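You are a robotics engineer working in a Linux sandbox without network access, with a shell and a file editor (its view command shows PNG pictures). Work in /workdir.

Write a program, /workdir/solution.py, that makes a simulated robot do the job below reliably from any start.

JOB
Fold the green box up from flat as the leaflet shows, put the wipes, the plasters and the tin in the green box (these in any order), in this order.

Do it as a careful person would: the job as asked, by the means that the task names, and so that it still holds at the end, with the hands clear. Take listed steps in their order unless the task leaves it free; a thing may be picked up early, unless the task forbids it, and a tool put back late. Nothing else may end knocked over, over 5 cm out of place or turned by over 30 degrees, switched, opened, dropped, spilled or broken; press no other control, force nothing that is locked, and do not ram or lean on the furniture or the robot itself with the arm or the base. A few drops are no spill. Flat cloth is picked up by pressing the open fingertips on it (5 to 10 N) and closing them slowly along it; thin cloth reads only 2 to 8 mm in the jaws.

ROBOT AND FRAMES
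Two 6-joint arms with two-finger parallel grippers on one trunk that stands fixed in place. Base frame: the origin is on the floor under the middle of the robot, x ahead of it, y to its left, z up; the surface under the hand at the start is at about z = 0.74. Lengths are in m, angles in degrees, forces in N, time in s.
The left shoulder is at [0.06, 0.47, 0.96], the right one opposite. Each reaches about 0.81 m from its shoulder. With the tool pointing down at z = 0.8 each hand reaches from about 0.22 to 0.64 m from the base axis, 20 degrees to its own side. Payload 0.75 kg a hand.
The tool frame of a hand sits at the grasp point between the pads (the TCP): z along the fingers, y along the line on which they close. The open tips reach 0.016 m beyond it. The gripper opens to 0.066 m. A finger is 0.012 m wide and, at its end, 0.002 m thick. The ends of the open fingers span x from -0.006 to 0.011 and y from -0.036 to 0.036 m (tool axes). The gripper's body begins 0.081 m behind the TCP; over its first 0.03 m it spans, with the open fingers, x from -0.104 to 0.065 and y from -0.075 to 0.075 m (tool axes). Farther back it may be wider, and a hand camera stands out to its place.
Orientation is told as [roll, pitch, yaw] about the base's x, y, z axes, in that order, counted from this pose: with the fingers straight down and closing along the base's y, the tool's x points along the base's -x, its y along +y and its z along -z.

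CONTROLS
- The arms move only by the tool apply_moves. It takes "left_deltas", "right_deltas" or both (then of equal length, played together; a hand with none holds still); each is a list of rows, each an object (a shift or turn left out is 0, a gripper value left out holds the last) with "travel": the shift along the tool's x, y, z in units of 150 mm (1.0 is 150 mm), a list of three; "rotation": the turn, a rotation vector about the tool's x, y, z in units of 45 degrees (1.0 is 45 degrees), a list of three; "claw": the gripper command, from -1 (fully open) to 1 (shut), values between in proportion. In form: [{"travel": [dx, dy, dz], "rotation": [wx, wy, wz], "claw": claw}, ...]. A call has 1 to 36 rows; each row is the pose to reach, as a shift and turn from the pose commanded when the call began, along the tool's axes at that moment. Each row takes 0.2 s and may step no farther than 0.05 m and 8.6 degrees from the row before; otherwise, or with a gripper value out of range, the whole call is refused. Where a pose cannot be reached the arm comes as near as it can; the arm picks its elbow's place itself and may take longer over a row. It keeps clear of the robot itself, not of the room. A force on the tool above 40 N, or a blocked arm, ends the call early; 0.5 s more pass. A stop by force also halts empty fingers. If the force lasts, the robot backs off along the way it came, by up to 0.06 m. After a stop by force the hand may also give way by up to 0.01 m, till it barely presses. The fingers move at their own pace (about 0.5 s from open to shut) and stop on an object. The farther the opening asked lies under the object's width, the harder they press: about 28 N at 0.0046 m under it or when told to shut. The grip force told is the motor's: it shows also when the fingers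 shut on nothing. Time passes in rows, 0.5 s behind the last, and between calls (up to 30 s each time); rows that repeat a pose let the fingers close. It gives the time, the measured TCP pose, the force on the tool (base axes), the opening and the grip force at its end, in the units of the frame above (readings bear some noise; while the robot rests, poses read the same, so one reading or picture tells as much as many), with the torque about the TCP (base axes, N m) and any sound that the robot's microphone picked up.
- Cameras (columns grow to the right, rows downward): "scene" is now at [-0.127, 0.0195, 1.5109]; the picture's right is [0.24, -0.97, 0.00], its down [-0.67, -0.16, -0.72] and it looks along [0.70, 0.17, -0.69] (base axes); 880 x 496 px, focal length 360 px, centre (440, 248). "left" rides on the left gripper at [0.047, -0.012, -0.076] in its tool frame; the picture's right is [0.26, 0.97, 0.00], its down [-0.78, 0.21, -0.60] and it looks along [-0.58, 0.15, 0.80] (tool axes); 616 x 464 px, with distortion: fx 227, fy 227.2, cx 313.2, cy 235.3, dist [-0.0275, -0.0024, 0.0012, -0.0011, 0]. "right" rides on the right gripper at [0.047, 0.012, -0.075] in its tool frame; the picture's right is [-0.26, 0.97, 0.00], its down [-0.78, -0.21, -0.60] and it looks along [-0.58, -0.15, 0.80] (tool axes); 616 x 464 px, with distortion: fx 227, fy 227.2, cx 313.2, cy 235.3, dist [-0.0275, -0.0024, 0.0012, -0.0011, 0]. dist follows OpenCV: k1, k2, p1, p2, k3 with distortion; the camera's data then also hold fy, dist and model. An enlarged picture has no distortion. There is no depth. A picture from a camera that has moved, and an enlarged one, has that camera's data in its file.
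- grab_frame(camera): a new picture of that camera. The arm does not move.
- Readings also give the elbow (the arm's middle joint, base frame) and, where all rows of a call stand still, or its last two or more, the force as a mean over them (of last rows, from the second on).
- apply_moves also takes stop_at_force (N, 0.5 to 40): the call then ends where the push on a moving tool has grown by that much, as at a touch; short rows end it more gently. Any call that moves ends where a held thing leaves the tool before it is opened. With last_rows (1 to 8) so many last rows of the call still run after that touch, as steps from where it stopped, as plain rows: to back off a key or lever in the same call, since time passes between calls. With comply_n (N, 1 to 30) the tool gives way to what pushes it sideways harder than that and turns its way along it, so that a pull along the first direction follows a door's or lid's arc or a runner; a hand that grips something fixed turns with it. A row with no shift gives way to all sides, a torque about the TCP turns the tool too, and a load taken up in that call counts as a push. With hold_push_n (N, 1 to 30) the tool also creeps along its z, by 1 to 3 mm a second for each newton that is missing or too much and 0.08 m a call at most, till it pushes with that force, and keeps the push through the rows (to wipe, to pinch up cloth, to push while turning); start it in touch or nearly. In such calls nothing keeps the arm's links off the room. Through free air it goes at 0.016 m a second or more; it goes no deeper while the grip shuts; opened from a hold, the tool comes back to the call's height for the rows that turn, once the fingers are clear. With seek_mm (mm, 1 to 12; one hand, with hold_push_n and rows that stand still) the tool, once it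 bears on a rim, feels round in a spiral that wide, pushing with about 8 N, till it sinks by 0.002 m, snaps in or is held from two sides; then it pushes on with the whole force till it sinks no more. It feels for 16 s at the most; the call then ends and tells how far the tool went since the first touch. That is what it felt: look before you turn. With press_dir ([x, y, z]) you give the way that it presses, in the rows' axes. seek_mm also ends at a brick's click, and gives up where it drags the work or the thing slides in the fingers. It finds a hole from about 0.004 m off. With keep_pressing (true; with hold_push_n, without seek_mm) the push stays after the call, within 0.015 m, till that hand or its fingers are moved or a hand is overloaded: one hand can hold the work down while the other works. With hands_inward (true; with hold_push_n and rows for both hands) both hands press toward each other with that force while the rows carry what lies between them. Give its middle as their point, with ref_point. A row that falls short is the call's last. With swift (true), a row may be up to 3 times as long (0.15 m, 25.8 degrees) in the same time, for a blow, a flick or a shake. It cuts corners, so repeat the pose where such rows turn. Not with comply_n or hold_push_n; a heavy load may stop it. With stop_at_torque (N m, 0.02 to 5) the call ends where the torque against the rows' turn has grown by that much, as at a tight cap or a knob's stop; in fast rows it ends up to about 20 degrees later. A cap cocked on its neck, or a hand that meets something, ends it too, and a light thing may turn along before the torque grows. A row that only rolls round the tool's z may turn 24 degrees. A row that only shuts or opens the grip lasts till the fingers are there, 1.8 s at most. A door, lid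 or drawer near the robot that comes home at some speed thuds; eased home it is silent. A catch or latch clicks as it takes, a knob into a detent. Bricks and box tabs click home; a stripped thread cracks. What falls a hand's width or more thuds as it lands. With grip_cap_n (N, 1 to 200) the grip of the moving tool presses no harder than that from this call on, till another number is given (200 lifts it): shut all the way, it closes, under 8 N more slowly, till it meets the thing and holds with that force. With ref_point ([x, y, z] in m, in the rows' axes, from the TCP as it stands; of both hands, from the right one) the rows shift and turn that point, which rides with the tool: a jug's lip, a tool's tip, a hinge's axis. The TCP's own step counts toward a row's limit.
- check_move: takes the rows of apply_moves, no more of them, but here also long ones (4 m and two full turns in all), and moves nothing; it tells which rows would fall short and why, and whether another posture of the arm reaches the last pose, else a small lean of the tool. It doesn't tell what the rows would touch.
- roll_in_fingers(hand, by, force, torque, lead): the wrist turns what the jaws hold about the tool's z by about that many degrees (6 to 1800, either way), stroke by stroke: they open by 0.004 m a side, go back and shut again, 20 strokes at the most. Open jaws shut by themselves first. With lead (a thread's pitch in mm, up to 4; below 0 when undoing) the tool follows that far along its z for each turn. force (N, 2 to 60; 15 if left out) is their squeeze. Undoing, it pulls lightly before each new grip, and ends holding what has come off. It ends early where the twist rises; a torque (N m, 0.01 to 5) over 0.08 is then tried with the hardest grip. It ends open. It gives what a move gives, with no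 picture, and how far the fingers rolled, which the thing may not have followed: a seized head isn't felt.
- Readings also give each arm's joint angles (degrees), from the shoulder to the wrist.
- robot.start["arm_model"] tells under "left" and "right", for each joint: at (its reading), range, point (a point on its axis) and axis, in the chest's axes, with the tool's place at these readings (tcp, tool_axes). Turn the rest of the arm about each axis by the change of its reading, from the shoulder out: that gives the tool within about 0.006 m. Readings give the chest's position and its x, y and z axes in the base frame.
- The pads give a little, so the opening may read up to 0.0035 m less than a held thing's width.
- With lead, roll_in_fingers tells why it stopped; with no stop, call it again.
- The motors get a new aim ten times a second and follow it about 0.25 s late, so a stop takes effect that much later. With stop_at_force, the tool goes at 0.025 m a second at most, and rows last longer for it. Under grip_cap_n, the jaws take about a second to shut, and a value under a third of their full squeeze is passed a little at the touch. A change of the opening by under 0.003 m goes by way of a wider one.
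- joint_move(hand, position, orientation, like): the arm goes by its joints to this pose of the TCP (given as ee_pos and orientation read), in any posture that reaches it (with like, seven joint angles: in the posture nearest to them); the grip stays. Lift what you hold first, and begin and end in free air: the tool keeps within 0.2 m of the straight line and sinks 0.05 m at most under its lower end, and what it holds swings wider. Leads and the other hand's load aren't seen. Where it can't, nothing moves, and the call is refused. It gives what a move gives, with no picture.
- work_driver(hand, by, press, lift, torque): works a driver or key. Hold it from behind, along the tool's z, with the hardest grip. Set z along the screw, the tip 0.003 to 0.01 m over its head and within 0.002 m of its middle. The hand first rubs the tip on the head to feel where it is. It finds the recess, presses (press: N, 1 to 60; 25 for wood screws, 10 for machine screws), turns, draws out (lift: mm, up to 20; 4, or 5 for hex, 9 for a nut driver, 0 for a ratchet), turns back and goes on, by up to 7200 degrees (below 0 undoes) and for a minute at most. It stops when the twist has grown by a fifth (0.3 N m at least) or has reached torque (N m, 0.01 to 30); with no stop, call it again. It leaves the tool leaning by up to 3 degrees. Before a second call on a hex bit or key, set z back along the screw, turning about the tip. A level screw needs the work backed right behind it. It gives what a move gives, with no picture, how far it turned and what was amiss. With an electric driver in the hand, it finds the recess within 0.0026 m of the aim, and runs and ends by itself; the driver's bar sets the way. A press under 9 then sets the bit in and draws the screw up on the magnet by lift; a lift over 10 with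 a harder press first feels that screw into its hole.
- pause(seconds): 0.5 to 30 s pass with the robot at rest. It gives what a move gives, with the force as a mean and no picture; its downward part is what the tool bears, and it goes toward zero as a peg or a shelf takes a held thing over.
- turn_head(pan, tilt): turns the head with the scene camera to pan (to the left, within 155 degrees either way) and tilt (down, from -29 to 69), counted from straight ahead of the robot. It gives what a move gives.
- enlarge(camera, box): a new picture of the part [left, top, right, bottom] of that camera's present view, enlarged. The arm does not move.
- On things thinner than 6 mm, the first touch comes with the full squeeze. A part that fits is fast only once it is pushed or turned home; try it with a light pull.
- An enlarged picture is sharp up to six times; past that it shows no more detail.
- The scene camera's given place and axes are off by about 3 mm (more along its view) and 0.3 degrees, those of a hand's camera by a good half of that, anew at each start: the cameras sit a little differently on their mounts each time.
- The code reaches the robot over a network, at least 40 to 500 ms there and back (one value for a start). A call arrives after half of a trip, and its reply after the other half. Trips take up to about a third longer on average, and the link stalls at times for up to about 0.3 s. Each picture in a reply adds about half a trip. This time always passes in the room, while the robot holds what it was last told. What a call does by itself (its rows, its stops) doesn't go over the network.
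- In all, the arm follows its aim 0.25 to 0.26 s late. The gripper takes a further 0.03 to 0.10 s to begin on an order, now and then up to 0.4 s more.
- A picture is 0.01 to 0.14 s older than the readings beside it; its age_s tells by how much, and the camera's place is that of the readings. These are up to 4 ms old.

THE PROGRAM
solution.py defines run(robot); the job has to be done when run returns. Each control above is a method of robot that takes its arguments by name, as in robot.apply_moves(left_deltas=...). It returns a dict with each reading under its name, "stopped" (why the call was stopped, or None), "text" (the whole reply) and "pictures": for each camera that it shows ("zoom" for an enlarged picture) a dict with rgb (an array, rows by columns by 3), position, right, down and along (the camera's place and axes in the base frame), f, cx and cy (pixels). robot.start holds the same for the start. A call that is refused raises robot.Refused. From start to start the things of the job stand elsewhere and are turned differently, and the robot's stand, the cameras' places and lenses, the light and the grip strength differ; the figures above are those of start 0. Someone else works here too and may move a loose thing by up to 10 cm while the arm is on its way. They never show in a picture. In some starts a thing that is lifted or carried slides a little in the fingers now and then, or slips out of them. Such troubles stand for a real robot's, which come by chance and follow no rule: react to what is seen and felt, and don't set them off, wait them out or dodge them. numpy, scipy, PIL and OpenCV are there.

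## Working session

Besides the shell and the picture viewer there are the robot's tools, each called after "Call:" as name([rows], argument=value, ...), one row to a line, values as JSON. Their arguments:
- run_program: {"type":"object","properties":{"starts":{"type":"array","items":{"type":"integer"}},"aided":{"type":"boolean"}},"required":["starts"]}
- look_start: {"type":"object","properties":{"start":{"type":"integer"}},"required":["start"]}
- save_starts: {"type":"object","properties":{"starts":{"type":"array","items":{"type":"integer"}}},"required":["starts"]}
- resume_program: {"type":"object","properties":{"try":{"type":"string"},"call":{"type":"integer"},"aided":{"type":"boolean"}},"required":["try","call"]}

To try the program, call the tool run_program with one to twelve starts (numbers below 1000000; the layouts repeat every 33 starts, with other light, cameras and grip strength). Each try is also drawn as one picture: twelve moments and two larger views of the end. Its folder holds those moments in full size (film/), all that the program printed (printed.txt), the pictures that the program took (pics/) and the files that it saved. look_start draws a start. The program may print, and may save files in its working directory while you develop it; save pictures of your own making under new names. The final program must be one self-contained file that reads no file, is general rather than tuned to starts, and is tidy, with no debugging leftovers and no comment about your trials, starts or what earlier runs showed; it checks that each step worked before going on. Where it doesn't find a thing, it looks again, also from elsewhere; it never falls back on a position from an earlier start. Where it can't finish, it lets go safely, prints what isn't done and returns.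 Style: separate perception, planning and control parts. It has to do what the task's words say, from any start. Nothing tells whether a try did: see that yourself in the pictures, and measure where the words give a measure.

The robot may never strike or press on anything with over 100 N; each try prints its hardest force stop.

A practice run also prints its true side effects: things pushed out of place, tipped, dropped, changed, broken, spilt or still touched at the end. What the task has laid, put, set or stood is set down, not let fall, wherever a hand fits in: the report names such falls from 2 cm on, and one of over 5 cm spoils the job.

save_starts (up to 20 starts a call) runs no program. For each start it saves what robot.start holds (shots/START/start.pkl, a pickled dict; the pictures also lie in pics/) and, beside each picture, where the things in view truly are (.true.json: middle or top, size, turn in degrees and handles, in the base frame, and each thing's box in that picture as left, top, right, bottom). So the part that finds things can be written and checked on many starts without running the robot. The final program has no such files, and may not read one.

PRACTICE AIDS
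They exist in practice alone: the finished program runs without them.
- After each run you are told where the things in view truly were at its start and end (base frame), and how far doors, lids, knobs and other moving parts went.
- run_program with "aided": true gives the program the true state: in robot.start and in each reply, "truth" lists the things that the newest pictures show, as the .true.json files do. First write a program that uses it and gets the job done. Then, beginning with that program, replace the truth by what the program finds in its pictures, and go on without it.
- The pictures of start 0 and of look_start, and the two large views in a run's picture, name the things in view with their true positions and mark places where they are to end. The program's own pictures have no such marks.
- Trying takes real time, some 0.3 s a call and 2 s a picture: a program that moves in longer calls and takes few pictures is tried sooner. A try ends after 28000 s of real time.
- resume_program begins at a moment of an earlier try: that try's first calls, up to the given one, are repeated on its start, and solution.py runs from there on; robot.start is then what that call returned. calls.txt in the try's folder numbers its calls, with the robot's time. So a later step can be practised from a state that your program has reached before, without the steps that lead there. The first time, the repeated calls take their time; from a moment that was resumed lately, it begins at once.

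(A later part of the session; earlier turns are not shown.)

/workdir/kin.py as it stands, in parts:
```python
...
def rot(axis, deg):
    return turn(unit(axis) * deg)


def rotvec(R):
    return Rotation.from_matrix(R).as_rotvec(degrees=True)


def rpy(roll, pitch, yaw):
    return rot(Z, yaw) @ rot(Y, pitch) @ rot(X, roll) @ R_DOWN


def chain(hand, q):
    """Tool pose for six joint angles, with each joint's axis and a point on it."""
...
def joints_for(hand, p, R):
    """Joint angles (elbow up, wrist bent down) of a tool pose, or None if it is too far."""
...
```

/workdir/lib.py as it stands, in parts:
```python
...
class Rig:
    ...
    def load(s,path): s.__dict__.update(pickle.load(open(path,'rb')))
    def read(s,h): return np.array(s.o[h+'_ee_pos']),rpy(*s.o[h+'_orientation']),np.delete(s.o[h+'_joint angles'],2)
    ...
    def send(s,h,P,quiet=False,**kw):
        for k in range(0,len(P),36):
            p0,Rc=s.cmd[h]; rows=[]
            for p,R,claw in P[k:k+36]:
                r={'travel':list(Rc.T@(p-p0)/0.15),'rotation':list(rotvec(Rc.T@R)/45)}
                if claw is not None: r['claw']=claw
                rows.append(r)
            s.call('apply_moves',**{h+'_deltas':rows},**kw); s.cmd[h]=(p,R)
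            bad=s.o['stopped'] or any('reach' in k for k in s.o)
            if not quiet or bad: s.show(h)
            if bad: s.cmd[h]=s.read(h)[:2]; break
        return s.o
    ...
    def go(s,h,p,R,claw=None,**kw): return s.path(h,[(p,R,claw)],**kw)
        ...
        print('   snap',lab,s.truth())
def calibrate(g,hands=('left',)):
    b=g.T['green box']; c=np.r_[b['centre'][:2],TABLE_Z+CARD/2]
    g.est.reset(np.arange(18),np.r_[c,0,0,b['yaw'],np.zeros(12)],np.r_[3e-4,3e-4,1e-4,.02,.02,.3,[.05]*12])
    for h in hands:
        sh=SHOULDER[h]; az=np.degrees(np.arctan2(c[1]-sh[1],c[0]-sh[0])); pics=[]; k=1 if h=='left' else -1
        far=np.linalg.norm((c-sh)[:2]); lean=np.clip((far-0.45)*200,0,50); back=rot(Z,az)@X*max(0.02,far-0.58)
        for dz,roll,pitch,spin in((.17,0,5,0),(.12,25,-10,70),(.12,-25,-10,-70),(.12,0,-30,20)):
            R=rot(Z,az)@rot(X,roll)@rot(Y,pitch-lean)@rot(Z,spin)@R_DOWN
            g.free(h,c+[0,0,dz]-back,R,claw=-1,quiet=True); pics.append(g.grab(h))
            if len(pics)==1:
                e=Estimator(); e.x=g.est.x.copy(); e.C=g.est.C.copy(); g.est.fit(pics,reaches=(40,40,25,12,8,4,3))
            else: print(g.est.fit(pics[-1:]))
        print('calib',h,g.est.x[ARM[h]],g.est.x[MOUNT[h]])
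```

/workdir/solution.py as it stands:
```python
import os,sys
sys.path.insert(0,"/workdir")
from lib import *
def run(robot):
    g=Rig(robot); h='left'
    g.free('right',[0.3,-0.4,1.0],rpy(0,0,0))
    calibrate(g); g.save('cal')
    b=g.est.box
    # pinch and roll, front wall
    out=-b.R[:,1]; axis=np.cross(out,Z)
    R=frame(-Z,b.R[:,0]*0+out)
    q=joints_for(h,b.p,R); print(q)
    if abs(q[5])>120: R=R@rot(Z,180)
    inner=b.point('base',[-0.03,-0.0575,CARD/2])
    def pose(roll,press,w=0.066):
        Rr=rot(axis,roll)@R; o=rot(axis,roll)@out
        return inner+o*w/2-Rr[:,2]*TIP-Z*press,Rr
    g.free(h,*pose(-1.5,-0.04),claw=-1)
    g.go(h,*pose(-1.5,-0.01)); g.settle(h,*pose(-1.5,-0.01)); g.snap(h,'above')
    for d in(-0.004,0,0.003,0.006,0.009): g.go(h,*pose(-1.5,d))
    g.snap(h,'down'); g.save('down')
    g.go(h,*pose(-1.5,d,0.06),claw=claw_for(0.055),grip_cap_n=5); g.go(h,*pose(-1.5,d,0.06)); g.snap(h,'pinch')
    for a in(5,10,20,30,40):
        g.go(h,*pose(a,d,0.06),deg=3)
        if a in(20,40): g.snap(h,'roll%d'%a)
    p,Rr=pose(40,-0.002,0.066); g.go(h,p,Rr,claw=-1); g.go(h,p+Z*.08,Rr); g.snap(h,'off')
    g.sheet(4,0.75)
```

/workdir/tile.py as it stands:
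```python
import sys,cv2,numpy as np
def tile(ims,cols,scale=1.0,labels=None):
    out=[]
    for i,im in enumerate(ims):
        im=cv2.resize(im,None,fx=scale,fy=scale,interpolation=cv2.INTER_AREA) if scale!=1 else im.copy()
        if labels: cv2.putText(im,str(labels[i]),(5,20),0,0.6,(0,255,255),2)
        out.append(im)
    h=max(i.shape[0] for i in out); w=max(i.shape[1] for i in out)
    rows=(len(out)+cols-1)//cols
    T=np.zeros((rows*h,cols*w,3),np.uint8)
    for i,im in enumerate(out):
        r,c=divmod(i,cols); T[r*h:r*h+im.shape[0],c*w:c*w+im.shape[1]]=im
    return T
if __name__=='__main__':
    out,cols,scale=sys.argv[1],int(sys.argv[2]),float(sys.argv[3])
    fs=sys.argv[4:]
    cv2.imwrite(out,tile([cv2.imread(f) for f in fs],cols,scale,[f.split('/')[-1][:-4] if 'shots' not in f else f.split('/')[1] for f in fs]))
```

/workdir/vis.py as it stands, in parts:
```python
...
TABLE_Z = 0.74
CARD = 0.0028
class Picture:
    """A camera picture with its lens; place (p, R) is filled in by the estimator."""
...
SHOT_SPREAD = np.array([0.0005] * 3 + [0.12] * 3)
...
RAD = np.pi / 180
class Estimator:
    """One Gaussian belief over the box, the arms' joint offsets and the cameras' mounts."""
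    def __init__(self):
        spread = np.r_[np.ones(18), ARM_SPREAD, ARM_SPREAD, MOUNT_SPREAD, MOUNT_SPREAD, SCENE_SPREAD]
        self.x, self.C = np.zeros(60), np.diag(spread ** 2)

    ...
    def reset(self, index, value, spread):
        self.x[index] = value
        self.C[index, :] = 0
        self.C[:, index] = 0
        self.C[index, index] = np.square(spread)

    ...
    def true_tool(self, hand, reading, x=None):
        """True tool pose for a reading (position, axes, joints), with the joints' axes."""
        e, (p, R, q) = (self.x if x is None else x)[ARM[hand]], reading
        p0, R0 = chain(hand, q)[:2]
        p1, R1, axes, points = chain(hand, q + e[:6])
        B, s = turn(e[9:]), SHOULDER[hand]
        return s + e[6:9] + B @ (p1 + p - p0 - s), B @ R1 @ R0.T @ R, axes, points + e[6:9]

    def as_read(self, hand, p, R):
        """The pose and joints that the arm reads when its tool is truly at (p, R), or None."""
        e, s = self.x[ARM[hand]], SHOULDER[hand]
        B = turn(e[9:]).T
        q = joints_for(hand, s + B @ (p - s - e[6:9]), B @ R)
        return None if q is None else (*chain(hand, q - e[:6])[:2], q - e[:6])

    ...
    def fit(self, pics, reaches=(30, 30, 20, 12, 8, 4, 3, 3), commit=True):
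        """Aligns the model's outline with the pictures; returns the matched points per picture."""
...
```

Call:
run_program(starts=[15], aided=true)

```text
start 15: the program crashed; ended at 2 s after 1 calls; force stops 0; side effects: none; picture: runs/007_start15/film.png
truly, at the start (base frame, m): green box middle [0.458, 0.102, 0.741], turned -83.0 degrees; wipes middle [0.41, -0.241, 0.762], turned -96.0 degrees; green box inside top [0.461, 0.103, 0.743], turned -83.0 degrees; plasters middle [0.49, -0.244, 0.759], turned -92.0 degrees; tin middle [0.57, -0.248, 0.761], turned -92.0 degrees; green box front wall middle [0.368, 0.091, 0.741], turned to 0.0 degrees (shut 90.0, open 0.0); green box right front ear middle [0.385, -0.031, 0.741], turned to 0.0 degrees (shut 90.0, open 0.0); green box right outer wall middle [0.474, -0.024, 0.741], turned to 0.0 degrees (shut 90.0, open 0.0); small bamboo board middle [0.495, -0.245, 0.743], turned -92.0 degrees; green box left front ear middle [0.353, 0.212, 0.741], turned to 0.0 degrees (shut 90.0, open 0.0); green box right wall top middle [0.478, -0.056, 0.741], turned to 0.0 degrees (shut 90.0, open 0.0); green box right inner wall middle [0.482, -0.088, 0.741], turned to 0.0 degrees (shut 90.0, open 0.0); green box left outer wall middle [0.441, 0.229, 0.741], turned to 0.0 degrees (shut 90.0, open 0.0); green box back wall middle [0.547, 0.114, 0.741], turned to 0.0 degrees (shut 90.0, open 0.0); green box right back ear middle [0.562, -0.008, 0.741], turned to 0.0 degrees (shut 90.0, open 0.0); green box left wall top middle [0.437, 0.261, 0.741], turned to 0.0 degrees (shut 90.0, open 0.0)
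truly, at the end (base frame, m): green box middle [0.458, 0.102, 0.741], turned -83.0 degrees; wipes middle [0.41, -0.241, 0.762], turned -96.0 degrees; green box inside top [0.461, 0.103, 0.743], turned -83.0 degrees; plasters middle [0.49, -0.244, 0.759], turned -92.0 degrees; tin middle [0.57, -0.248, 0.761], turned -92.0 degrees; green box front wall middle [0.368, 0.091, 0.741], turned to 0.0 degrees (shut 90.0, open 0.0); green box right front ear middle [0.385, -0.031, 0.741], turned to 0.0 degrees (shut 90.0, open 0.0); green box right outer wall middle [0.474, -0.024, 0.741], turned to 0.0 degrees (shut 90.0, open 0.0); green box left front ear middle [0.353, 0.212, 0.741], turned to 0.0 degrees (shut 90.0, open 0.0); green box right wall top middle [0.478, -0.056, 0.741], turned to 0.0 degrees (shut 90.0, open 0.0); green box right inner wall middle [0.482, -0.088, 0.741], turned to 0.0 degrees (shut 90.0, open 0.0); green box left outer wall middle [0.441, 0.229, 0.741], turned to 0.0 degrees (shut 90.0, open 0.0); green box back wall middle [0.547, 0.114, 0.741], turned to 0.0 degrees (shut 90.0, open 0.0); green box right back ear middle [0.562, -0.008, 0.741], turned to 0.0 degrees (shut 90.0, open 0.0); green box left wall top middle [0.437, 0.261, 0.741], turned to 0.0 degrees (shut 90.0, open 0.0); small bamboo board middle [0.495, -0.245, 0.743], turned -92.0 degrees
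truly, parts that move: green box front wall turns from 90 (shut) to 0 (open) degrees: 0 at the start, 0 to 0 on the way, 0 at the end; green box right front ear turns from 90 (shut) to 0 (open) degrees: 0 at the start, 0 to 0 on the way, 0 at the end; green box right outer wall turns from 90 (shut) to 0 (open) degrees: 0 at the start, 0 to 0 on the way, 0 at the end; green box left front ear turns from 90 (shut) to 0 (open) degrees: 0 at the start, 0 to 0 on the way, 0 at the end; green box right wall top turns from 90 (shut) to 0 (open) degrees: 0 at the start, 0 to 0 on the way, 0 at the end; green box right inner wall turns from 90 (shut) to 0 (open) degrees: 0 at the start, 0 to 0 on the way, 0 at the end; green box left outer wall turns from 90 (shut) to 0 (open) degrees: 0 at the start, 0 to 0 on the way, 0 at the end; green box back wall turns from 90 (shut) to 0 (open) degrees: 0 at the start, 0 to 0 on the way, 0 at the end
Traceback (most recent call last):
  File "solution.py", line 6, in run
    g.free('right',[0.3,-0.4,1.0],rpy(0,0,0))
    ~~~~~~^^^^^^^^^^^^^^^^^^^^^^^^^^^^^^^^^^^
  File "/workdir/lib.py", line 52, in free
    s.bias[h]=(np.zeros(3),np.zeros(3)); return s.go(h,p,R,claw,**kw)
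                                                ~~~~^^^^^^^^^^^^^^^^^
  File "/workdir/lib.py", line 50, in go
    def go(s,h,p,R,claw=None,**kw): return s.path(h,[(p,R,claw)],**kw)
                                           ~~~~~~^^^^^^^^^^^^^^^^^^^^^
  File "/workdir/lib.py", line 49, in path
    return s.send(h,P,**kw)
           ~~~~~~^^^^^^^^^^
  File "/workdir/lib.py", line 37, in send
    if not quiet or bad: s.show(h)
                         ~~~~~~^^^
  File "/workdir/lib.py", line 59, in show
    o=s.o; p,R=s.tool(h); b=s.est.box; rp,rR,q=s.read(h)
                            ^^^^^^^^^
  File "/workdir/vis.py", line 179, in box
    return Box(self.x[BOX])
  File "/workdir/vis.py", line 95, in __init__
    (p, R), H = self.frames[d["parent"]], rot(d["axis"], self.angle[n])
                                                         ~~~~~~~~~~^^^
KeyError: 'Rt'
```

```bash
cd /workdir; R=$(ls -d runs/* | tail -1); cut -c1-260 $R/printed.txt | head -20
```

```text
Traceback (most recent call last):
  File "solution.py", line 6, in run
    g.free('right',[0.3,-0.4,1.0],rpy(0,0,0))
    ~~~~~~^^^^^^^^^^^^^^^^^^^^^^^^^^^^^^^^^^^
  File "/workdir/lib.py", line 52, in free
    s.bias[h]=(np.zeros(3),np.zeros(3)); return s.go(h,p,R,claw,**kw)
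                                                ~~~~^^^^^^^^^^^^^^^^^
  File "/workdir/lib.py", line 50, in go
    def go(s,h,p,R,claw=None,**kw): return s.path(h,[(p,R,claw)],**kw)
                                           ~~~~~~^^^^^^^^^^^^^^^^^^^^^
  File "/workdir/lib.py", line 49, in path
    return s.send(h,P,**kw)
           ~~~~~~^^^^^^^^^^
  File "/workdir/lib.py", line 37, in send
    if not quiet or bad: s.show(h)
                         ~~~~~~^^^
```

View /workdir/v/a.png

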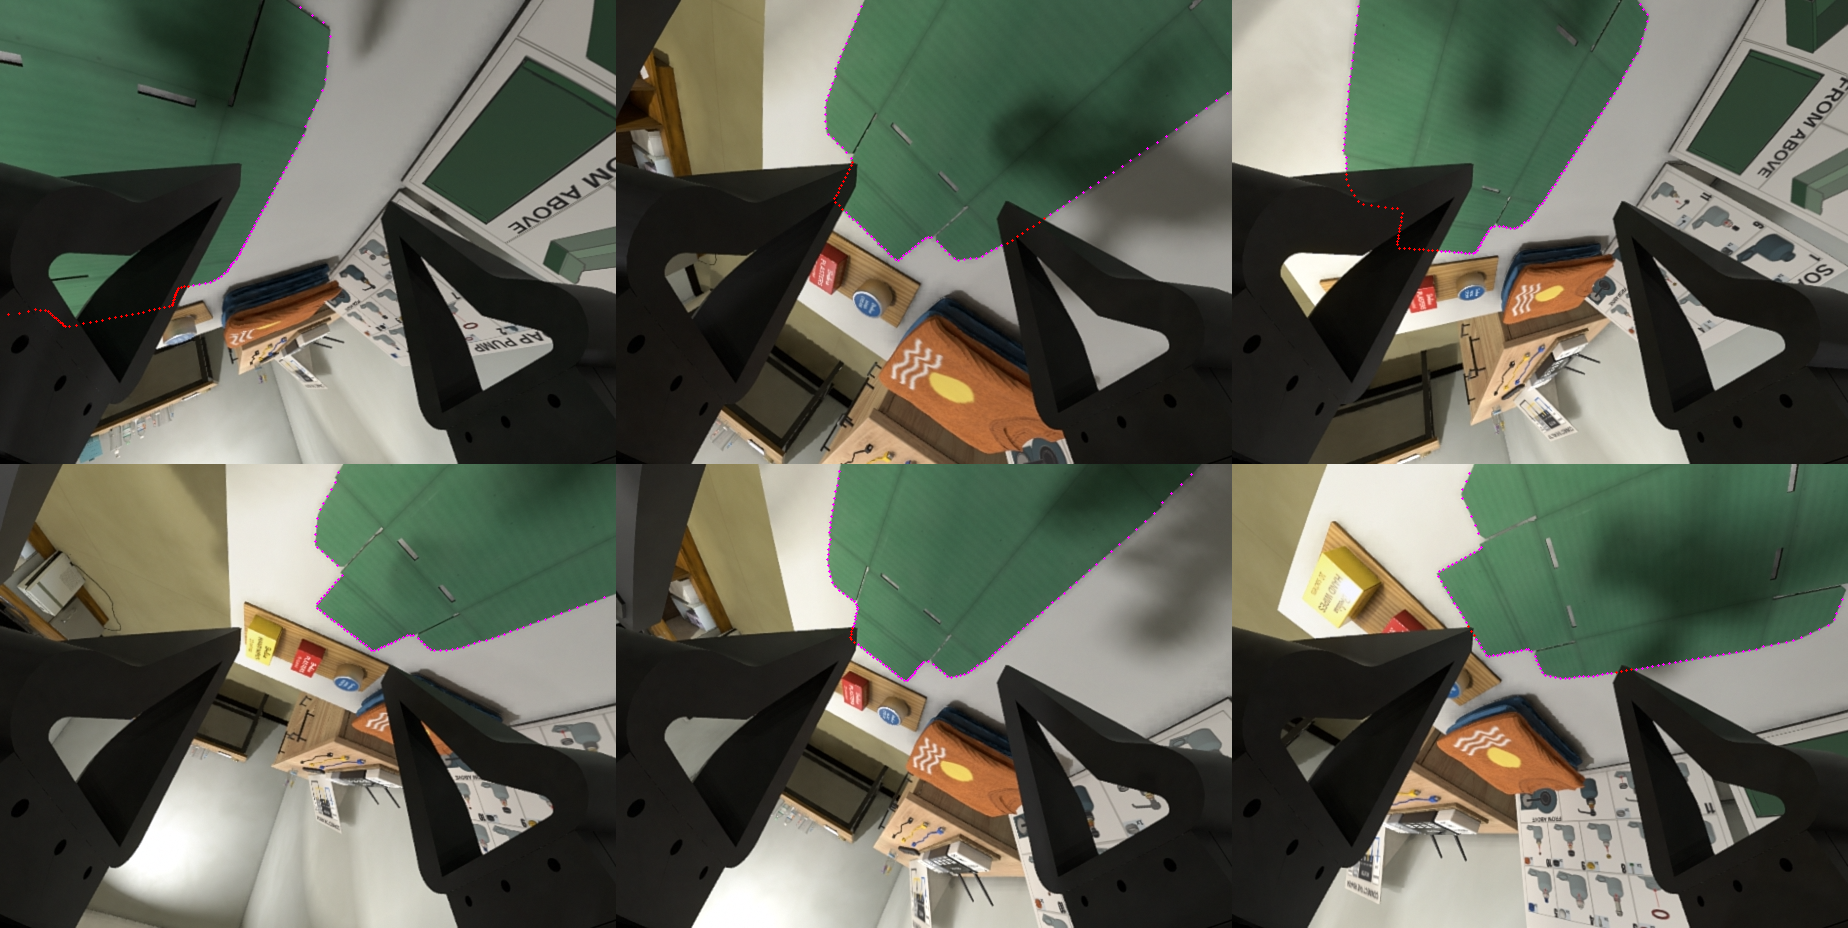

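```bash
cd /workdir; rm v/a.png; python3 - <<'E'
s=open('vis.py').read()
s=s.replace('''BOX = slice(0, 16)
ARM = {"left": slice(16, 28), "right": slice(28, 40)}
MOUNT = {"left": slice(40, 46), "right": slice(46, 52), "scene": slice(52, 58)}''','''BOX = slice(0, 18)
ARM = {"left": slice(18, 30), "right": slice(30, 42)}
MOUNT = {"left": slice(42, 48), "right": slice(48, 54), "scene": slice(54, 60)}''').replace('np.ones(16)','np.ones(18)').replace('np.zeros(58)','np.zeros(60)')
open('vis.py','w').write(s)
s=open('lib.py').read()
s=s.replace('np.arange(16)','np.arange(18)').replace('np.zeros(10)','np.zeros(12)').replace('[.05]*10','[.05]*12')
open('lib.py','w').write(s)
E
cat > t1.py <<'E'
from lib import *
for run in ('006_start15','006_start9'):
    b,log=pickle.load(open(f'runs/{run}/log.pkl','rb')); e=Estimator(); c=np.r_[b['centre'][:2],TABLE_Z+CARD/2]
    e.reset(np.arange(18),np.r_[c,0,0,b['yaw'],np.zeros(12)],np.r_[3e-4,3e-4,1e-4,.02,.02,.3,[.05]*12])
    for i,(h,o,pic,cmd) in enumerate(log[1:13]):
        rd=(np.array(o[h+'_ee_pos']),rpy(*o[h+'_orientation']),np.delete(o[h+'_joint angles'],2))
        t=time.time(); p0=e.true_tool(h,rd)[0]; n=e.fit([Picture(pic,h,rd)],reaches=(40,40,25,12,8,4,3)); p,R=e.true_tool(h,rd)[:2]
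        print(n,round(time.time()-t,2),np.round((p-p0)*1000,1),np.round((e.as_read(h,p,R)[0]-rd[0])*1000,2),np.round(e.x[18:24],2),np.round(e.x[24:27]*1000,1),np.round(e.x[42:45]*1000,1))
E
python3 t1.py
```

```text
[132] 0.09 [ 1.8 -3.6  3. ] [ 0.01 -0.   -0.  ] [-0.04 -0.13 -0.02  1.5  -2.34 -1.74] [-1.7  4.6 -1.8] [0.5 0.2 0.2]
[44] 0.07 [-0.2  1.9  0.4] [0.01 0.03 0.01] [-0.15 -0.03  0.03  1.81 -2.57 -2.13] [-3.   5.3 -0.2] [-0.   0.2  0.1]
[109] 0.07 [-0.5 -0.8  0.1] [ 0.01 -0.   -0.02] [-0.18 -0.06 -0.09  1.88 -2.33 -2.18] [-3.5  4.6 -1. ] [-0.4  0.7  0.5]
[82] 0.07 [-1.  -0.1  0. ] [-0.01 -0.    0.  ] [-0.09 -0.12 -0.06  1.81 -2.36 -1.96] [-3.7  5.3 -1.4] [-1.1  1.3  0.7]
[124] 0.07 [-0.1 -0.2 -0. ] [0.   0.   0.01] [-0.11 -0.08 -0.09  1.83 -2.38 -1.99] [-4.   5.2 -1.3] [-1.2  1.4  0.6]
[86] 0.07 [-0.4 -0.1 -0. ] [ 0.01 -0.    0.02] [-0.1  -0.05 -0.1   1.82 -2.4  -1.98] [-4.3  5.2 -1. ] [-1.4  1.7  0.7]
[92] 0.07 [-0.6 -0.5  0.5] [-0. -0.  0.] [-0.09 -0.09  0.05  1.87 -2.4  -1.97] [-4.4  4.7 -0.8] [-1.6  1.9  1.4]
[66] 0.07 [ 0.1  0.2 -0. ] [-0.01 -0.01  0.01] [-0.1  -0.1   0.05  1.88 -2.4  -1.98] [-4.4  4.8 -1.4] [-1.7  2.1  1.3]
[110] 0.07 [-0.  -0.1 -0.1] [-0.01 -0.   -0.03] [-0.1  -0.07  0.02  1.86 -2.4  -1.98] [-4.6  4.8 -1.5] [-1.7  2.2  1.2]
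[73] 0.07 [-0.  0.  0.] [ 0.  0. -0.] [-0.1  -0.06  0.02  1.85 -2.4  -1.96] [-4.6  4.7 -1.4] [-1.8  2.2  1.2]
[34] 0.07 [ 0.   0.1 -0.1] [-0.01 -0.01  0.01] [-0.12 -0.05 -0.    1.85 -2.4  -2.  ] [-4.8  4.6 -1.3] [-1.8  2.3  1.2]
[90] 0.07 [ 0.  -0.1  0.1] [-0.   -0.02 -0.02] [-0.12 -0.02 -0.03  1.87 -2.4  -2.  ] [-4.8  4.7 -1.1] [-1.7  2.4  1.2]
[88] 0.07 [-1.   2.5 -3. ] [-0. -0.  0.] [ 0.13  0.11  0.01 -1.79  0.92  0.17] [ 1.  -3.   0.1] [-0.3  0.1  0.2]
[101] 0.07 [ 0.4 -0.8  0.3] [-0.    0.   -0.01] [ 0.13  0.15 -0.03 -1.96  0.88  0.27] [ 0.8 -3.6  0.4] [-0.5  0.3 -0. ]
[86] 0.06 [-0.2  0.1  0.1] [0.01 0.01 0.01] [ 0.19  0.17 -0.03 -1.93  0.84  0.38] [ 1.1 -3.1  0.7] [-0.7  0.3  0. ]
[110] 0.07 [0.1 0.  0.1] [0.   0.01 0.  ] [ 0.19  0.16 -0.04 -1.92  0.81  0.38] [ 1.1 -3.   0.8] [-0.7  0.2  0. ]
[100] 0.07 [-0.3  0.3  0.1] [-0.01  0.   -0.  ] [ 0.2   0.12  0.02 -1.91  0.79  0.36] [ 1.  -2.7  0.8] [-0.6  0.4  0.2]
[72] 0.07 [0.1 0.1 0.2] [0.01 0.01 0.  ] [ 0.2   0.09  0.   -1.92  0.8   0.37] [ 1.1 -2.5  0.7] [-0.8  0.1  0.2]
[78] 0.07 [ 0.2  0.1 -0.8] [-0.01 -0.01 -0.01] [ 0.21  0.12 -0.1  -1.96  0.9   0.4 ] [ 1.3 -2.2  0. ] [-1.4  0.2 -0.1]
[58] 0.07 [-0.3 -0.   0.6] [-0.  0. -0.] [ 0.22 -0.03  0.02 -1.97  0.87  0.43] [ 1.3 -2.3 -0.3] [-1.2  0.4  0.3]
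[125] 0.07 [-0.2 -0.4  0.2] [-0.   -0.    0.01] [ 0.24 -0.06  0.07 -1.94  0.84  0.46] [ 1.2 -2.6 -0.2] [-1.1  0.8  0.6]
[61] 0.06 [ 0.1  0.1 -0. ] [0.   0.01 0.  ] [ 0.23 -0.08  0.1  -1.95  0.83  0.46] [ 1.3 -2.6 -0.4] [-1.2  0.8  0.6]
[63] 0.06 [-0.  -0.1 -0. ] [ 0.    0.01 -0.01] [ 0.23 -0.09  0.07 -1.94  0.86  0.45] [ 1.2 -2.6 -0.6] [-1.2  0.9  0.6]
[86] 0.07 [0.1 0.1 0. ] [0. 0. 0.] [ 0.23 -0.09  0.09 -1.94  0.85  0.44] [ 1.4 -2.5 -0.3] [-1.2  0.7  0.6]
```

Call:
run_program(starts=[15], aided=true)

```text
start 15: the program ran to its end; ended at 39 s after 40 calls; force stops 0; side effects: none; picture: runs/008_start15/film.png
truly, at the start (base frame, m): green box middle [0.458, 0.102, 0.741], turned -83.0 degrees; wipes middle [0.41, -0.241, 0.762], turned -96.0 degrees; green box inside top [0.461, 0.103, 0.743], turned -83.0 degrees; plasters middle [0.49, -0.244, 0.759], turned -92.0 degrees; tin middle [0.57, -0.248, 0.761], turned -92.0 degrees; green box front wall middle [0.368, 0.091, 0.741], turned to 0.0 degrees (shut 90.0, open 0.0); green box right front ear middle [0.385, -0.031, 0.741], turned to 0.0 degrees (shut 90.0, open 0.0); green box right outer wall middle [0.474, -0.024, 0.741], turned to 0.0 degrees (shut 90.0, open 0.0); small bamboo board middle [0.495, -0.245, 0.743], turned -92.0 degrees; green box left front ear middle [0.353, 0.212, 0.741], turned to 0.0 degrees (shut 90.0, open 0.0); green box right wall top middle [0.478, -0.056, 0.741], turned to 0.0 degrees (shut 90.0, open 0.0); green box right inner wall middle [0.482, -0.088, 0.741], turned to 0.0 degrees (shut 90.0, open 0.0); green box left outer wall middle [0.441, 0.229, 0.741], turned to 0.0 degrees (shut 90.0, open 0.0); green box back wall middle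 [0.547, 0.114, 0.741], turned to 0.0 degrees (shut 90.0, open 0.0); green box right back ear middle [0.562, -0.008, 0.741], turned to 0.0 degrees (shut 90.0, open 0.0); green box left wall top middle [0.437, 0.261, 0.741], turned to 0.0 degrees (shut 90.0, open 0.0)
truly, at the end (base frame, m): green box middle [0.458, 0.102, 0.741], turned -83.0 degrees; wipes middle [0.41, -0.241, 0.762], turned -96.0 degrees; green box inside top [0.461, 0.103, 0.743], turned -83.0 degrees; plasters middle [0.49, -0.244, 0.759], turned -92.0 degrees; tin middle [0.57, -0.248, 0.761], turned -92.0 degrees; green box front wall middle [0.368, 0.091, 0.741], turned to 0.0 degrees (shut 90.0, open 0.0); green box left front ear middle [0.353, 0.212, 0.741], turned to 0.0 degrees (shut 90.0, open 0.0); green box left outer wall middle [0.441, 0.229, 0.741], turned to 0.0 degrees (shut 90.0, open 0.0); green box back wall middle [0.547, 0.114, 0.741], turned to 0.0 degrees (shut 90.0, open 0.0); green box left wall top middle [0.437, 0.261, 0.741], turned to 0.0 degrees (shut 90.0, open 0.0); green box right front ear middle [0.385, -0.031, 0.741], turned to 0.0 degrees (shut 90.0, open 0.0); green box right outer wall middle [0.474, -0.024, 0.741], turned to 0.0 degrees (shut 90.0, open 0.0); green box left back ear middle [0.53, 0.235, 0.741], turned to 0.0 degrees (shut 90.0, open 0.0); green box left inner wall middle [0.433, 0.292, 0.741], turned to 0.0 degrees (shut 90.0, open 0.0); green box right wall top middle [0.478, -0.056, 0.741], turned to 0.0 degrees (shut 90.0, open 0.0); green box right back ear middle [0.562, -0.008, 0.741], turned to 0.0 degrees (shut 90.0, open 0.0)
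truly, parts that move: green box front wall turns from 90 (shut) to 0 (open) degrees: 0 at the start, 0 to 0 on the way, 0 at the end; green box right front ear turns from 90 (shut) to 0 (open) degrees: 0 at the start, 0 to 0 on the way, 0 at the end; green box right outer wall turns from 90 (shut) to 0 (open) degrees: 0 at the start, 0 to 0 on the way, 0 at the end; green box left front ear turns from 90 (shut) to 0 (open) degrees: 0 at the start, 0 to 0 on the way, 0 at the end; green box right wall top turns from 90 (shut) to 0 (open) degrees: 0 at the start, 0 to 0 on the way, 0 at the end; green box right inner wall turns from 90 (shut) to 0 (open) degrees: 0 at the start, 0 to 0 on the way, 0 at the end; green box left outer wall turns from 90 (shut) to 0 (open) degrees: 0 at the start, 0 to 0 on the way, 0 at the end; green box back wall turns from 90 (shut) to 0 (open) degrees: 0 at the start, 0 to 0 on the way, 0 at the end
 reach, approached as far as the arm can', "row 1 (row 1: the arm can't take that pose from this posture; short by 0.019 m and 6.0 degrees)")] | [0.458, 0.102, 0.741] -83.0 t0 
   snap pinch | [0.458, 0.102, 0.741] -83.0 t0 
28 t 31.6 l tip [-14.4 -17.4  95. ] err [ 65.6 -16.2  99.6] [-44.8 -20.6  52.4] F [1.3, -1.1, -0.6] w 0.0546 0.0  [('left hand out of reach, approached as far as the arm can', "row 1 (row 1: the arm can't take that pose from this posture; short by 0.006 m and 2.0 degrees)")] | [0.458, 0.102, 0.741] -83.0 t0 
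29 t 32.7 l tip [-12.6 -25.5  93.2] err [ 57.8 -17.7  95.5] [-44.6 -25.9  53.3] F [4.2, 2.6, 2.2] w 0.0546 0.0  [('left hand out of reach, approached as far as the arm can', 'row 2 (row 2: joint 4 at its end (1 is at the shoulder); short by 0.009 m and 3.0 degrees)')] | [0.458, 0.102, 0.741] -83.0 t0 
30 t 33.5 l tip [-12.9 -26.1  90.6] err [ 53.6 -18.   88.1] [-39.7 -33.5  59.5] F [1.8, 0.8, 1.8] w 0.0546 0.0  [('left hand out of reach, approached as far as the arm can', 'row 1 (row 1: joint 4 at its end (1 is at the shoulder); short by 0.005 m and 2.0 degrees)')] | [0.458, 0.102, 0.741] -83.0 t0 
   snap roll20 | [0.458, 0.102, 0.741] -83.0 t0 
33 t 34.9 l tip [-14.3 -27.7  87.3] err [ 46.8 -17.4  80.7] [-34.8 -41.1  64.6] F [1.5, 0.7, 0.9] w 0.0546 0.1  [('left hand out of reach, approached as far as the arm can', 'row 1 (row 1: joint 4 at its end (1 is at the shoulder); short by 0.005 m and 2.0 degrees)')] | [0.458, 0.102, 0.741] -83.0 t0 
34 t 35.7 l tip [-14.8 -28.9  84.4] err [ 39.8 -17.7  74.5] [-29.7 -48.4  69.5] F [-0.3, -0.3, 2.2] w 0.0546 0.0  [('left hand out of reach, approached as far as the arm can', 'row 1 (row 1: joint 4 at its end (1 is at the shoulder); short by 0.005 m and 2.0 degrees)')] | [0.458, 0.102, 0.741] -83.0 t0 
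   snap roll40 | [0.458, 0.102, 0.741] -83.0 t0 
37 t 37.6 l tip [-15.6 -30.   81.8] err [ 40.3 -16.6  59. ] [-30.8 -48.1  70.4] F [1.5, -0.3, 1.0] w 0.0655 0.1  [('left hand out of reach, approached as far as the arm can', 'row 1 (row 1: joint 4 at its end (1 is at the shoulder); short by 0.016 m and 6.0 degrees)')] | [0.458, 0.102, 0.741] -83.0 t0 
38 t 38.4 l tip [-15.8 -30.7  80.7] err [ 38.8 -16.3 -22. ] [-32.  -47.7  71. ] F [0.8, 0.0, 1.2] w 0.0655 0.2  [('left hand out of reach, approached as far as the arm can', 'row 1 (row 1: joint 4 at its end (1 is at the shoulder); short by 0.014 m and 6.0 degrees)')] | [0.458, 0.102, 0.741] -83.0 t0 
   snap off | [0.458, 0.102, 0.741] -83.0 t0
```

```bash
cd /workdir; R=$(ls -d runs/* | tail -1); cut -c1-260 $R/printed.txt | head -20
```

```text
1 t 1.9 r tip [ 301.5 -398.7  986.1] err [1.5 1.3 0.7] [0.1 0.  0.2] F [2.6, 0.6, 0.3] w 0.0657 0.0   | [0.458, 0.102, 0.741] -83.0 t0 
[78]
[91]
[91]
calib left [-0.0594 -0.1342  0.1583  1.9536 -2.4559 -2.0057 -0.003   0.0058 -0.0005 -0.0585 -0.0037  0.0214] [-0.0015  0.0016  0.001  -0.1106 -0.0652  0.003 ]
== saved cal at call 9
[ 42.7578  54.4582  64.2636  -0.      61.2782 139.7864]
10 t 16.9 l tip [-15.  -13.2  94.8] err [ 71.2 -15.5  52.7] [-48.3 -14.4  50. ] F [0.2, -0.5, -1.3] w 0.066 0.1  [('left hand out of reach, approached as far as the arm can', "row 2 (row 2: the arm can't take that pose from this posture; short by 0.008 m and 6
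11 t 17.8 l tip [-15.7 -13.2  94.8] err [ 70.5 -14.8  82.3] [-47.8 -14.3  49.1] F [1.9, 0.2, -1.5] w 0.066 0.1  [('left hand out of reach, approached as far as the arm can', "row 1 (row 1: the arm can't take that pose from this posture; short by 0.008 m and 5.
12 t 18.9 l tip [-16.9 -12.9  93.9] err [ 70.2 -13.8  81.1] [-47.2 -14.6  48.8] F [0.1, 0.2, -0.9] w 0.066 0.1  [('left hand out of reach, approached as far as the arm can', "row 1 (row 1: the arm can't take that pose from this posture; short by 0.009 m and 6.
13 t 20.3 l tip [-16.9 -12.5  94.5] err [ 69.1 -13.6  80.6] [-46.8 -14.4  48.3] F [0.0, 0.6, -0.8] w 0.066 0.0  [('left hand out of reach, approached as far as the arm can', "row 1 (row 1: the arm can't take that pose from this posture; short by 0.009 m and 6.
14 t 21.2 l tip [-16.7 -12.3  95. ] err [ 69.1 -13.7  80.9] [-46.8 -14.5  48.1] F [0.5, -0.5, 0.1] w 0.066 0.0  [('left hand out of reach, approached as far as the arm can', "row 1 (row 1: the arm can't take that pose from this posture; short by 0.018 m and 6.
   snap above | [0.458, 0.102, 0.741] -83.0 t0 
17 t 22.5 l tip [-17.1 -12.   95. ] err [ 69.5 -13.2  87. ] [-46.8 -14.4  48.7] F [0.1, -0.2, 0.2] w 0.066 0.0  [('left hand out of reach, approached as far as the arm can', "row 1 (row 1: the arm can't take that pose from this posture; short by 0.018 m and 6.
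18 t 23.4 l tip [-17.  -11.8  95.2] err [ 69.8 -13.3  91.2] [-46.9 -14.5  48.7] F [0.4, -0.2, 0.1] w 0.066 0.1  [('left hand out of reach, approached as far as the arm can', "row 1 (row 1: the arm can't take that pose from this posture; short by 0.018 m and 6.
19 t 24.2 l tip [-16.9 -11.6  95.6] err [ 70.1 -13.4  94.8] [-46.9 -14.4  48.8] F [0.4, 0.5, 0.0] w 0.066 0.0  [('left hand out of reach, approached as far as the arm can', "row 1 (row 1: the arm can't take that pose from this posture; short by 0.019 m and 6.0
20 t 25.1 l tip [-16.7 -11.9  95.7] err [ 70.  -13.7  98.1] [-47.  -14.5  48.8] F [1.5, -0.8, -1.5] w 0.066 0.0  [('left hand out of reach, approached as far as the arm can', "row 1 (row 1: the arm can't take that pose from this posture; short by 0.018 m and 6
21 t 25.9 l tip [-16.2 -12.6  95.9] err [ 69.7 -14.3 101.5] [-47.1 -14.6  48.8] F [0.9, -0.2, -0.6] w 0.066 0.0  [('left hand out of reach, approached as far as the arm can', "row 1 (row 1: the arm can't take that pose from this posture; short by 0.019 m and 6
   snap down | [0.458, 0.102, 0.741] -83.0 t0 
== saved down at call 23
```

View /workdir/v/a.png

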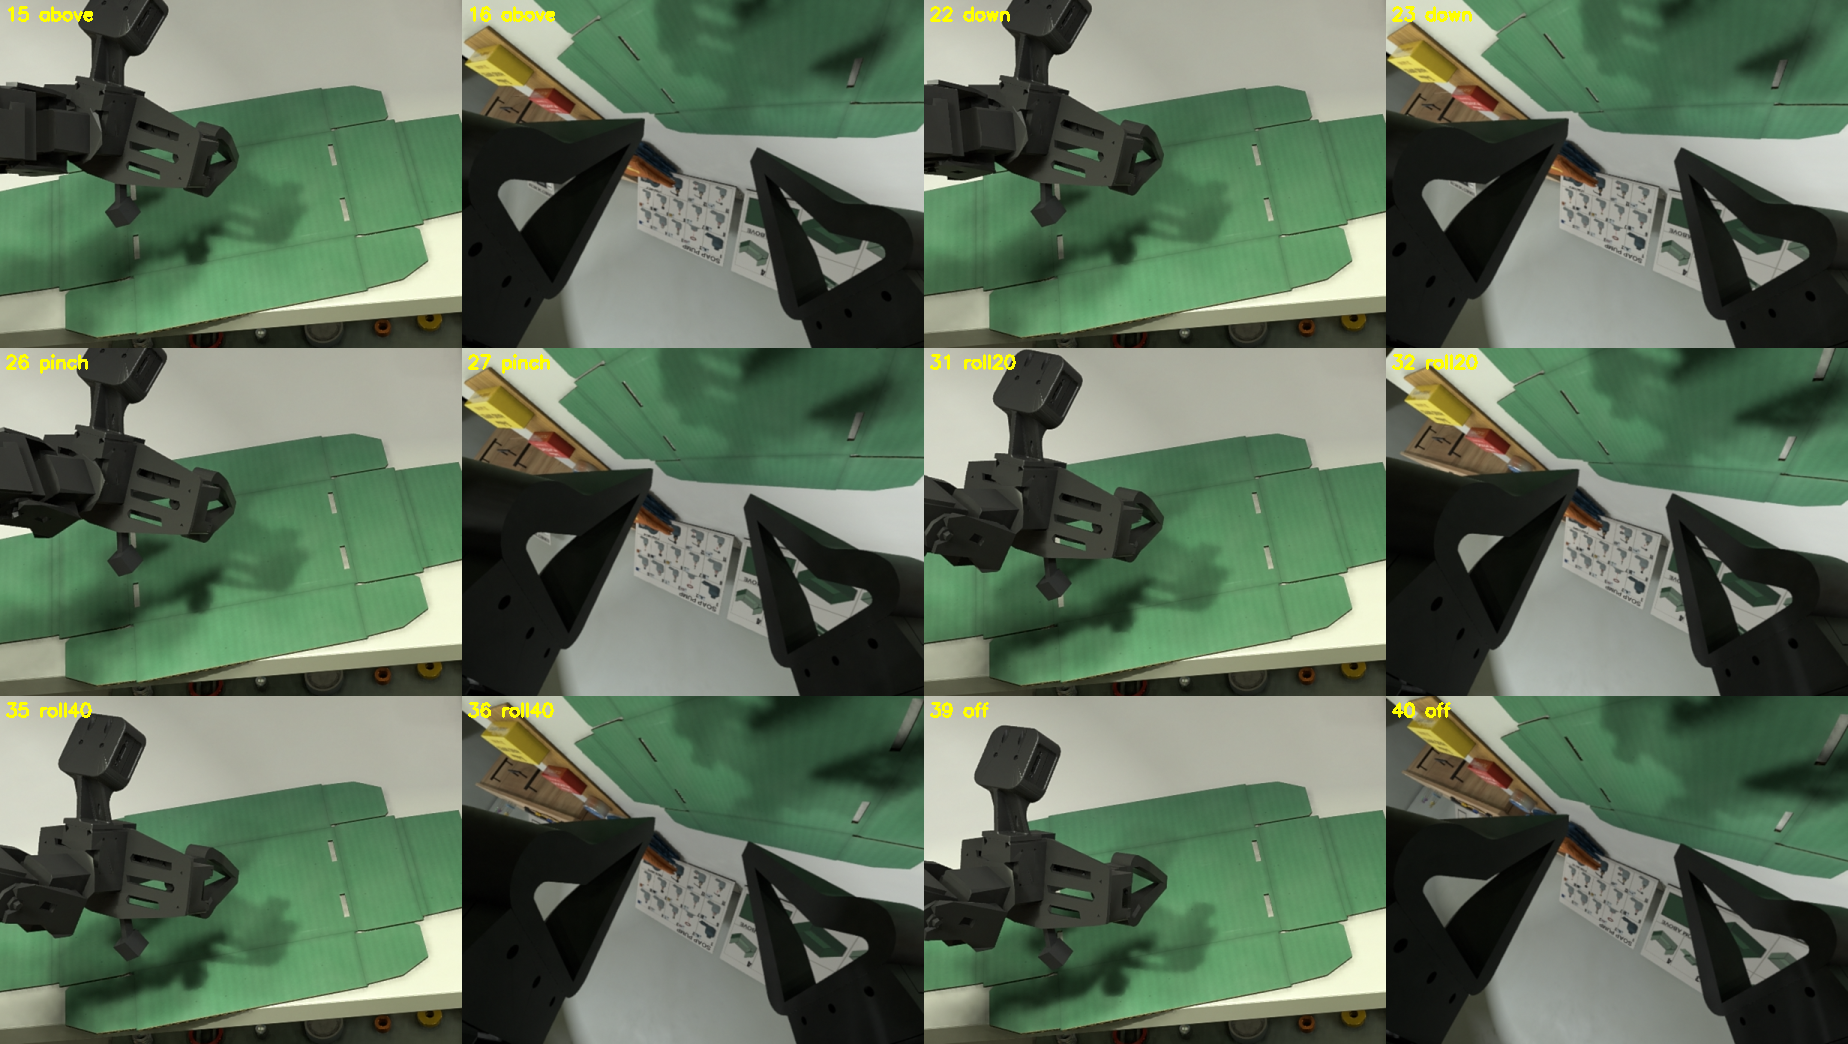

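```bash
cd /workdir; rm -f v/a.png
python3 - <<'E'
s=open('lib.py').read()
s=s.replace('''        s.bias[h]=(np.zeros(3),np.zeros(3)); return s.go(h,p,R,claw,**kw)
''','''        s.bias[h]=(np.zeros(3),np.zeros(3)); a=s.est.as_read(h,np.array(p,float),R); assert a is not None,('unreachable',p)
        s.aim=a; q0=joints_for(h,*s.cmd[h]); q0=s.read(h)[2] if q0 is None else q0; q1=a[2]
        assert q1[4]>8 and q1[1]<69.5 and abs(q1[5])<174,q1
        for n in range(1,200):
            P=[s.cmd[h]]+[chain(h,q0+(q1-q0)*(i+1)/n)[:2] for i in range(n)]
            if all(np.linalg.norm(u[0]-v[0])<0.04 and np.linalg.norm(rotvec(u[1].T@v[1]))<8.3 for u,v in zip(P,P[1:])): break
        return s.send(h,[(p,R,claw) for p,R in P[1:]],**kw)
''')
s=s.replace("if bad: s.cmd[h]=s.read(h)[:2]; break","assert not any('reach' in k for k in s.o)\n            if bad: s.cmd[h]=s.read(h)[:2]; break")
s=s.replace("lean=np.clip((far-0.45)*200,0,50)","lean=np.clip((far-0.5)*200,0,50)").replace("(.12,0,-30,20)","(.14,0,-20,20)")
s=s.replace("def calibrate(",'''def pick(h,p,R):
    """R or R spun half a turn, whichever suits the wrist"""
    c=[(abs(q[5]),i,Q) for i,Q in enumerate((R,R@rot(Z,180))) if (q:=joints_for(h,p,Q)) is not None]
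    return min(c)[2]
def calibrate(''')
open('lib.py','w').write(s)
s=open('solution.py').read()
s=s.replace('''    q=joints_for(h,b.p,R); print(q)
    if abs(q[5])>120: R=R@rot(Z,180)
''','''    R=pick(h,b.p,R)
''')
open('solution.py','w').write(s)
E
```

```text
(no output)
```

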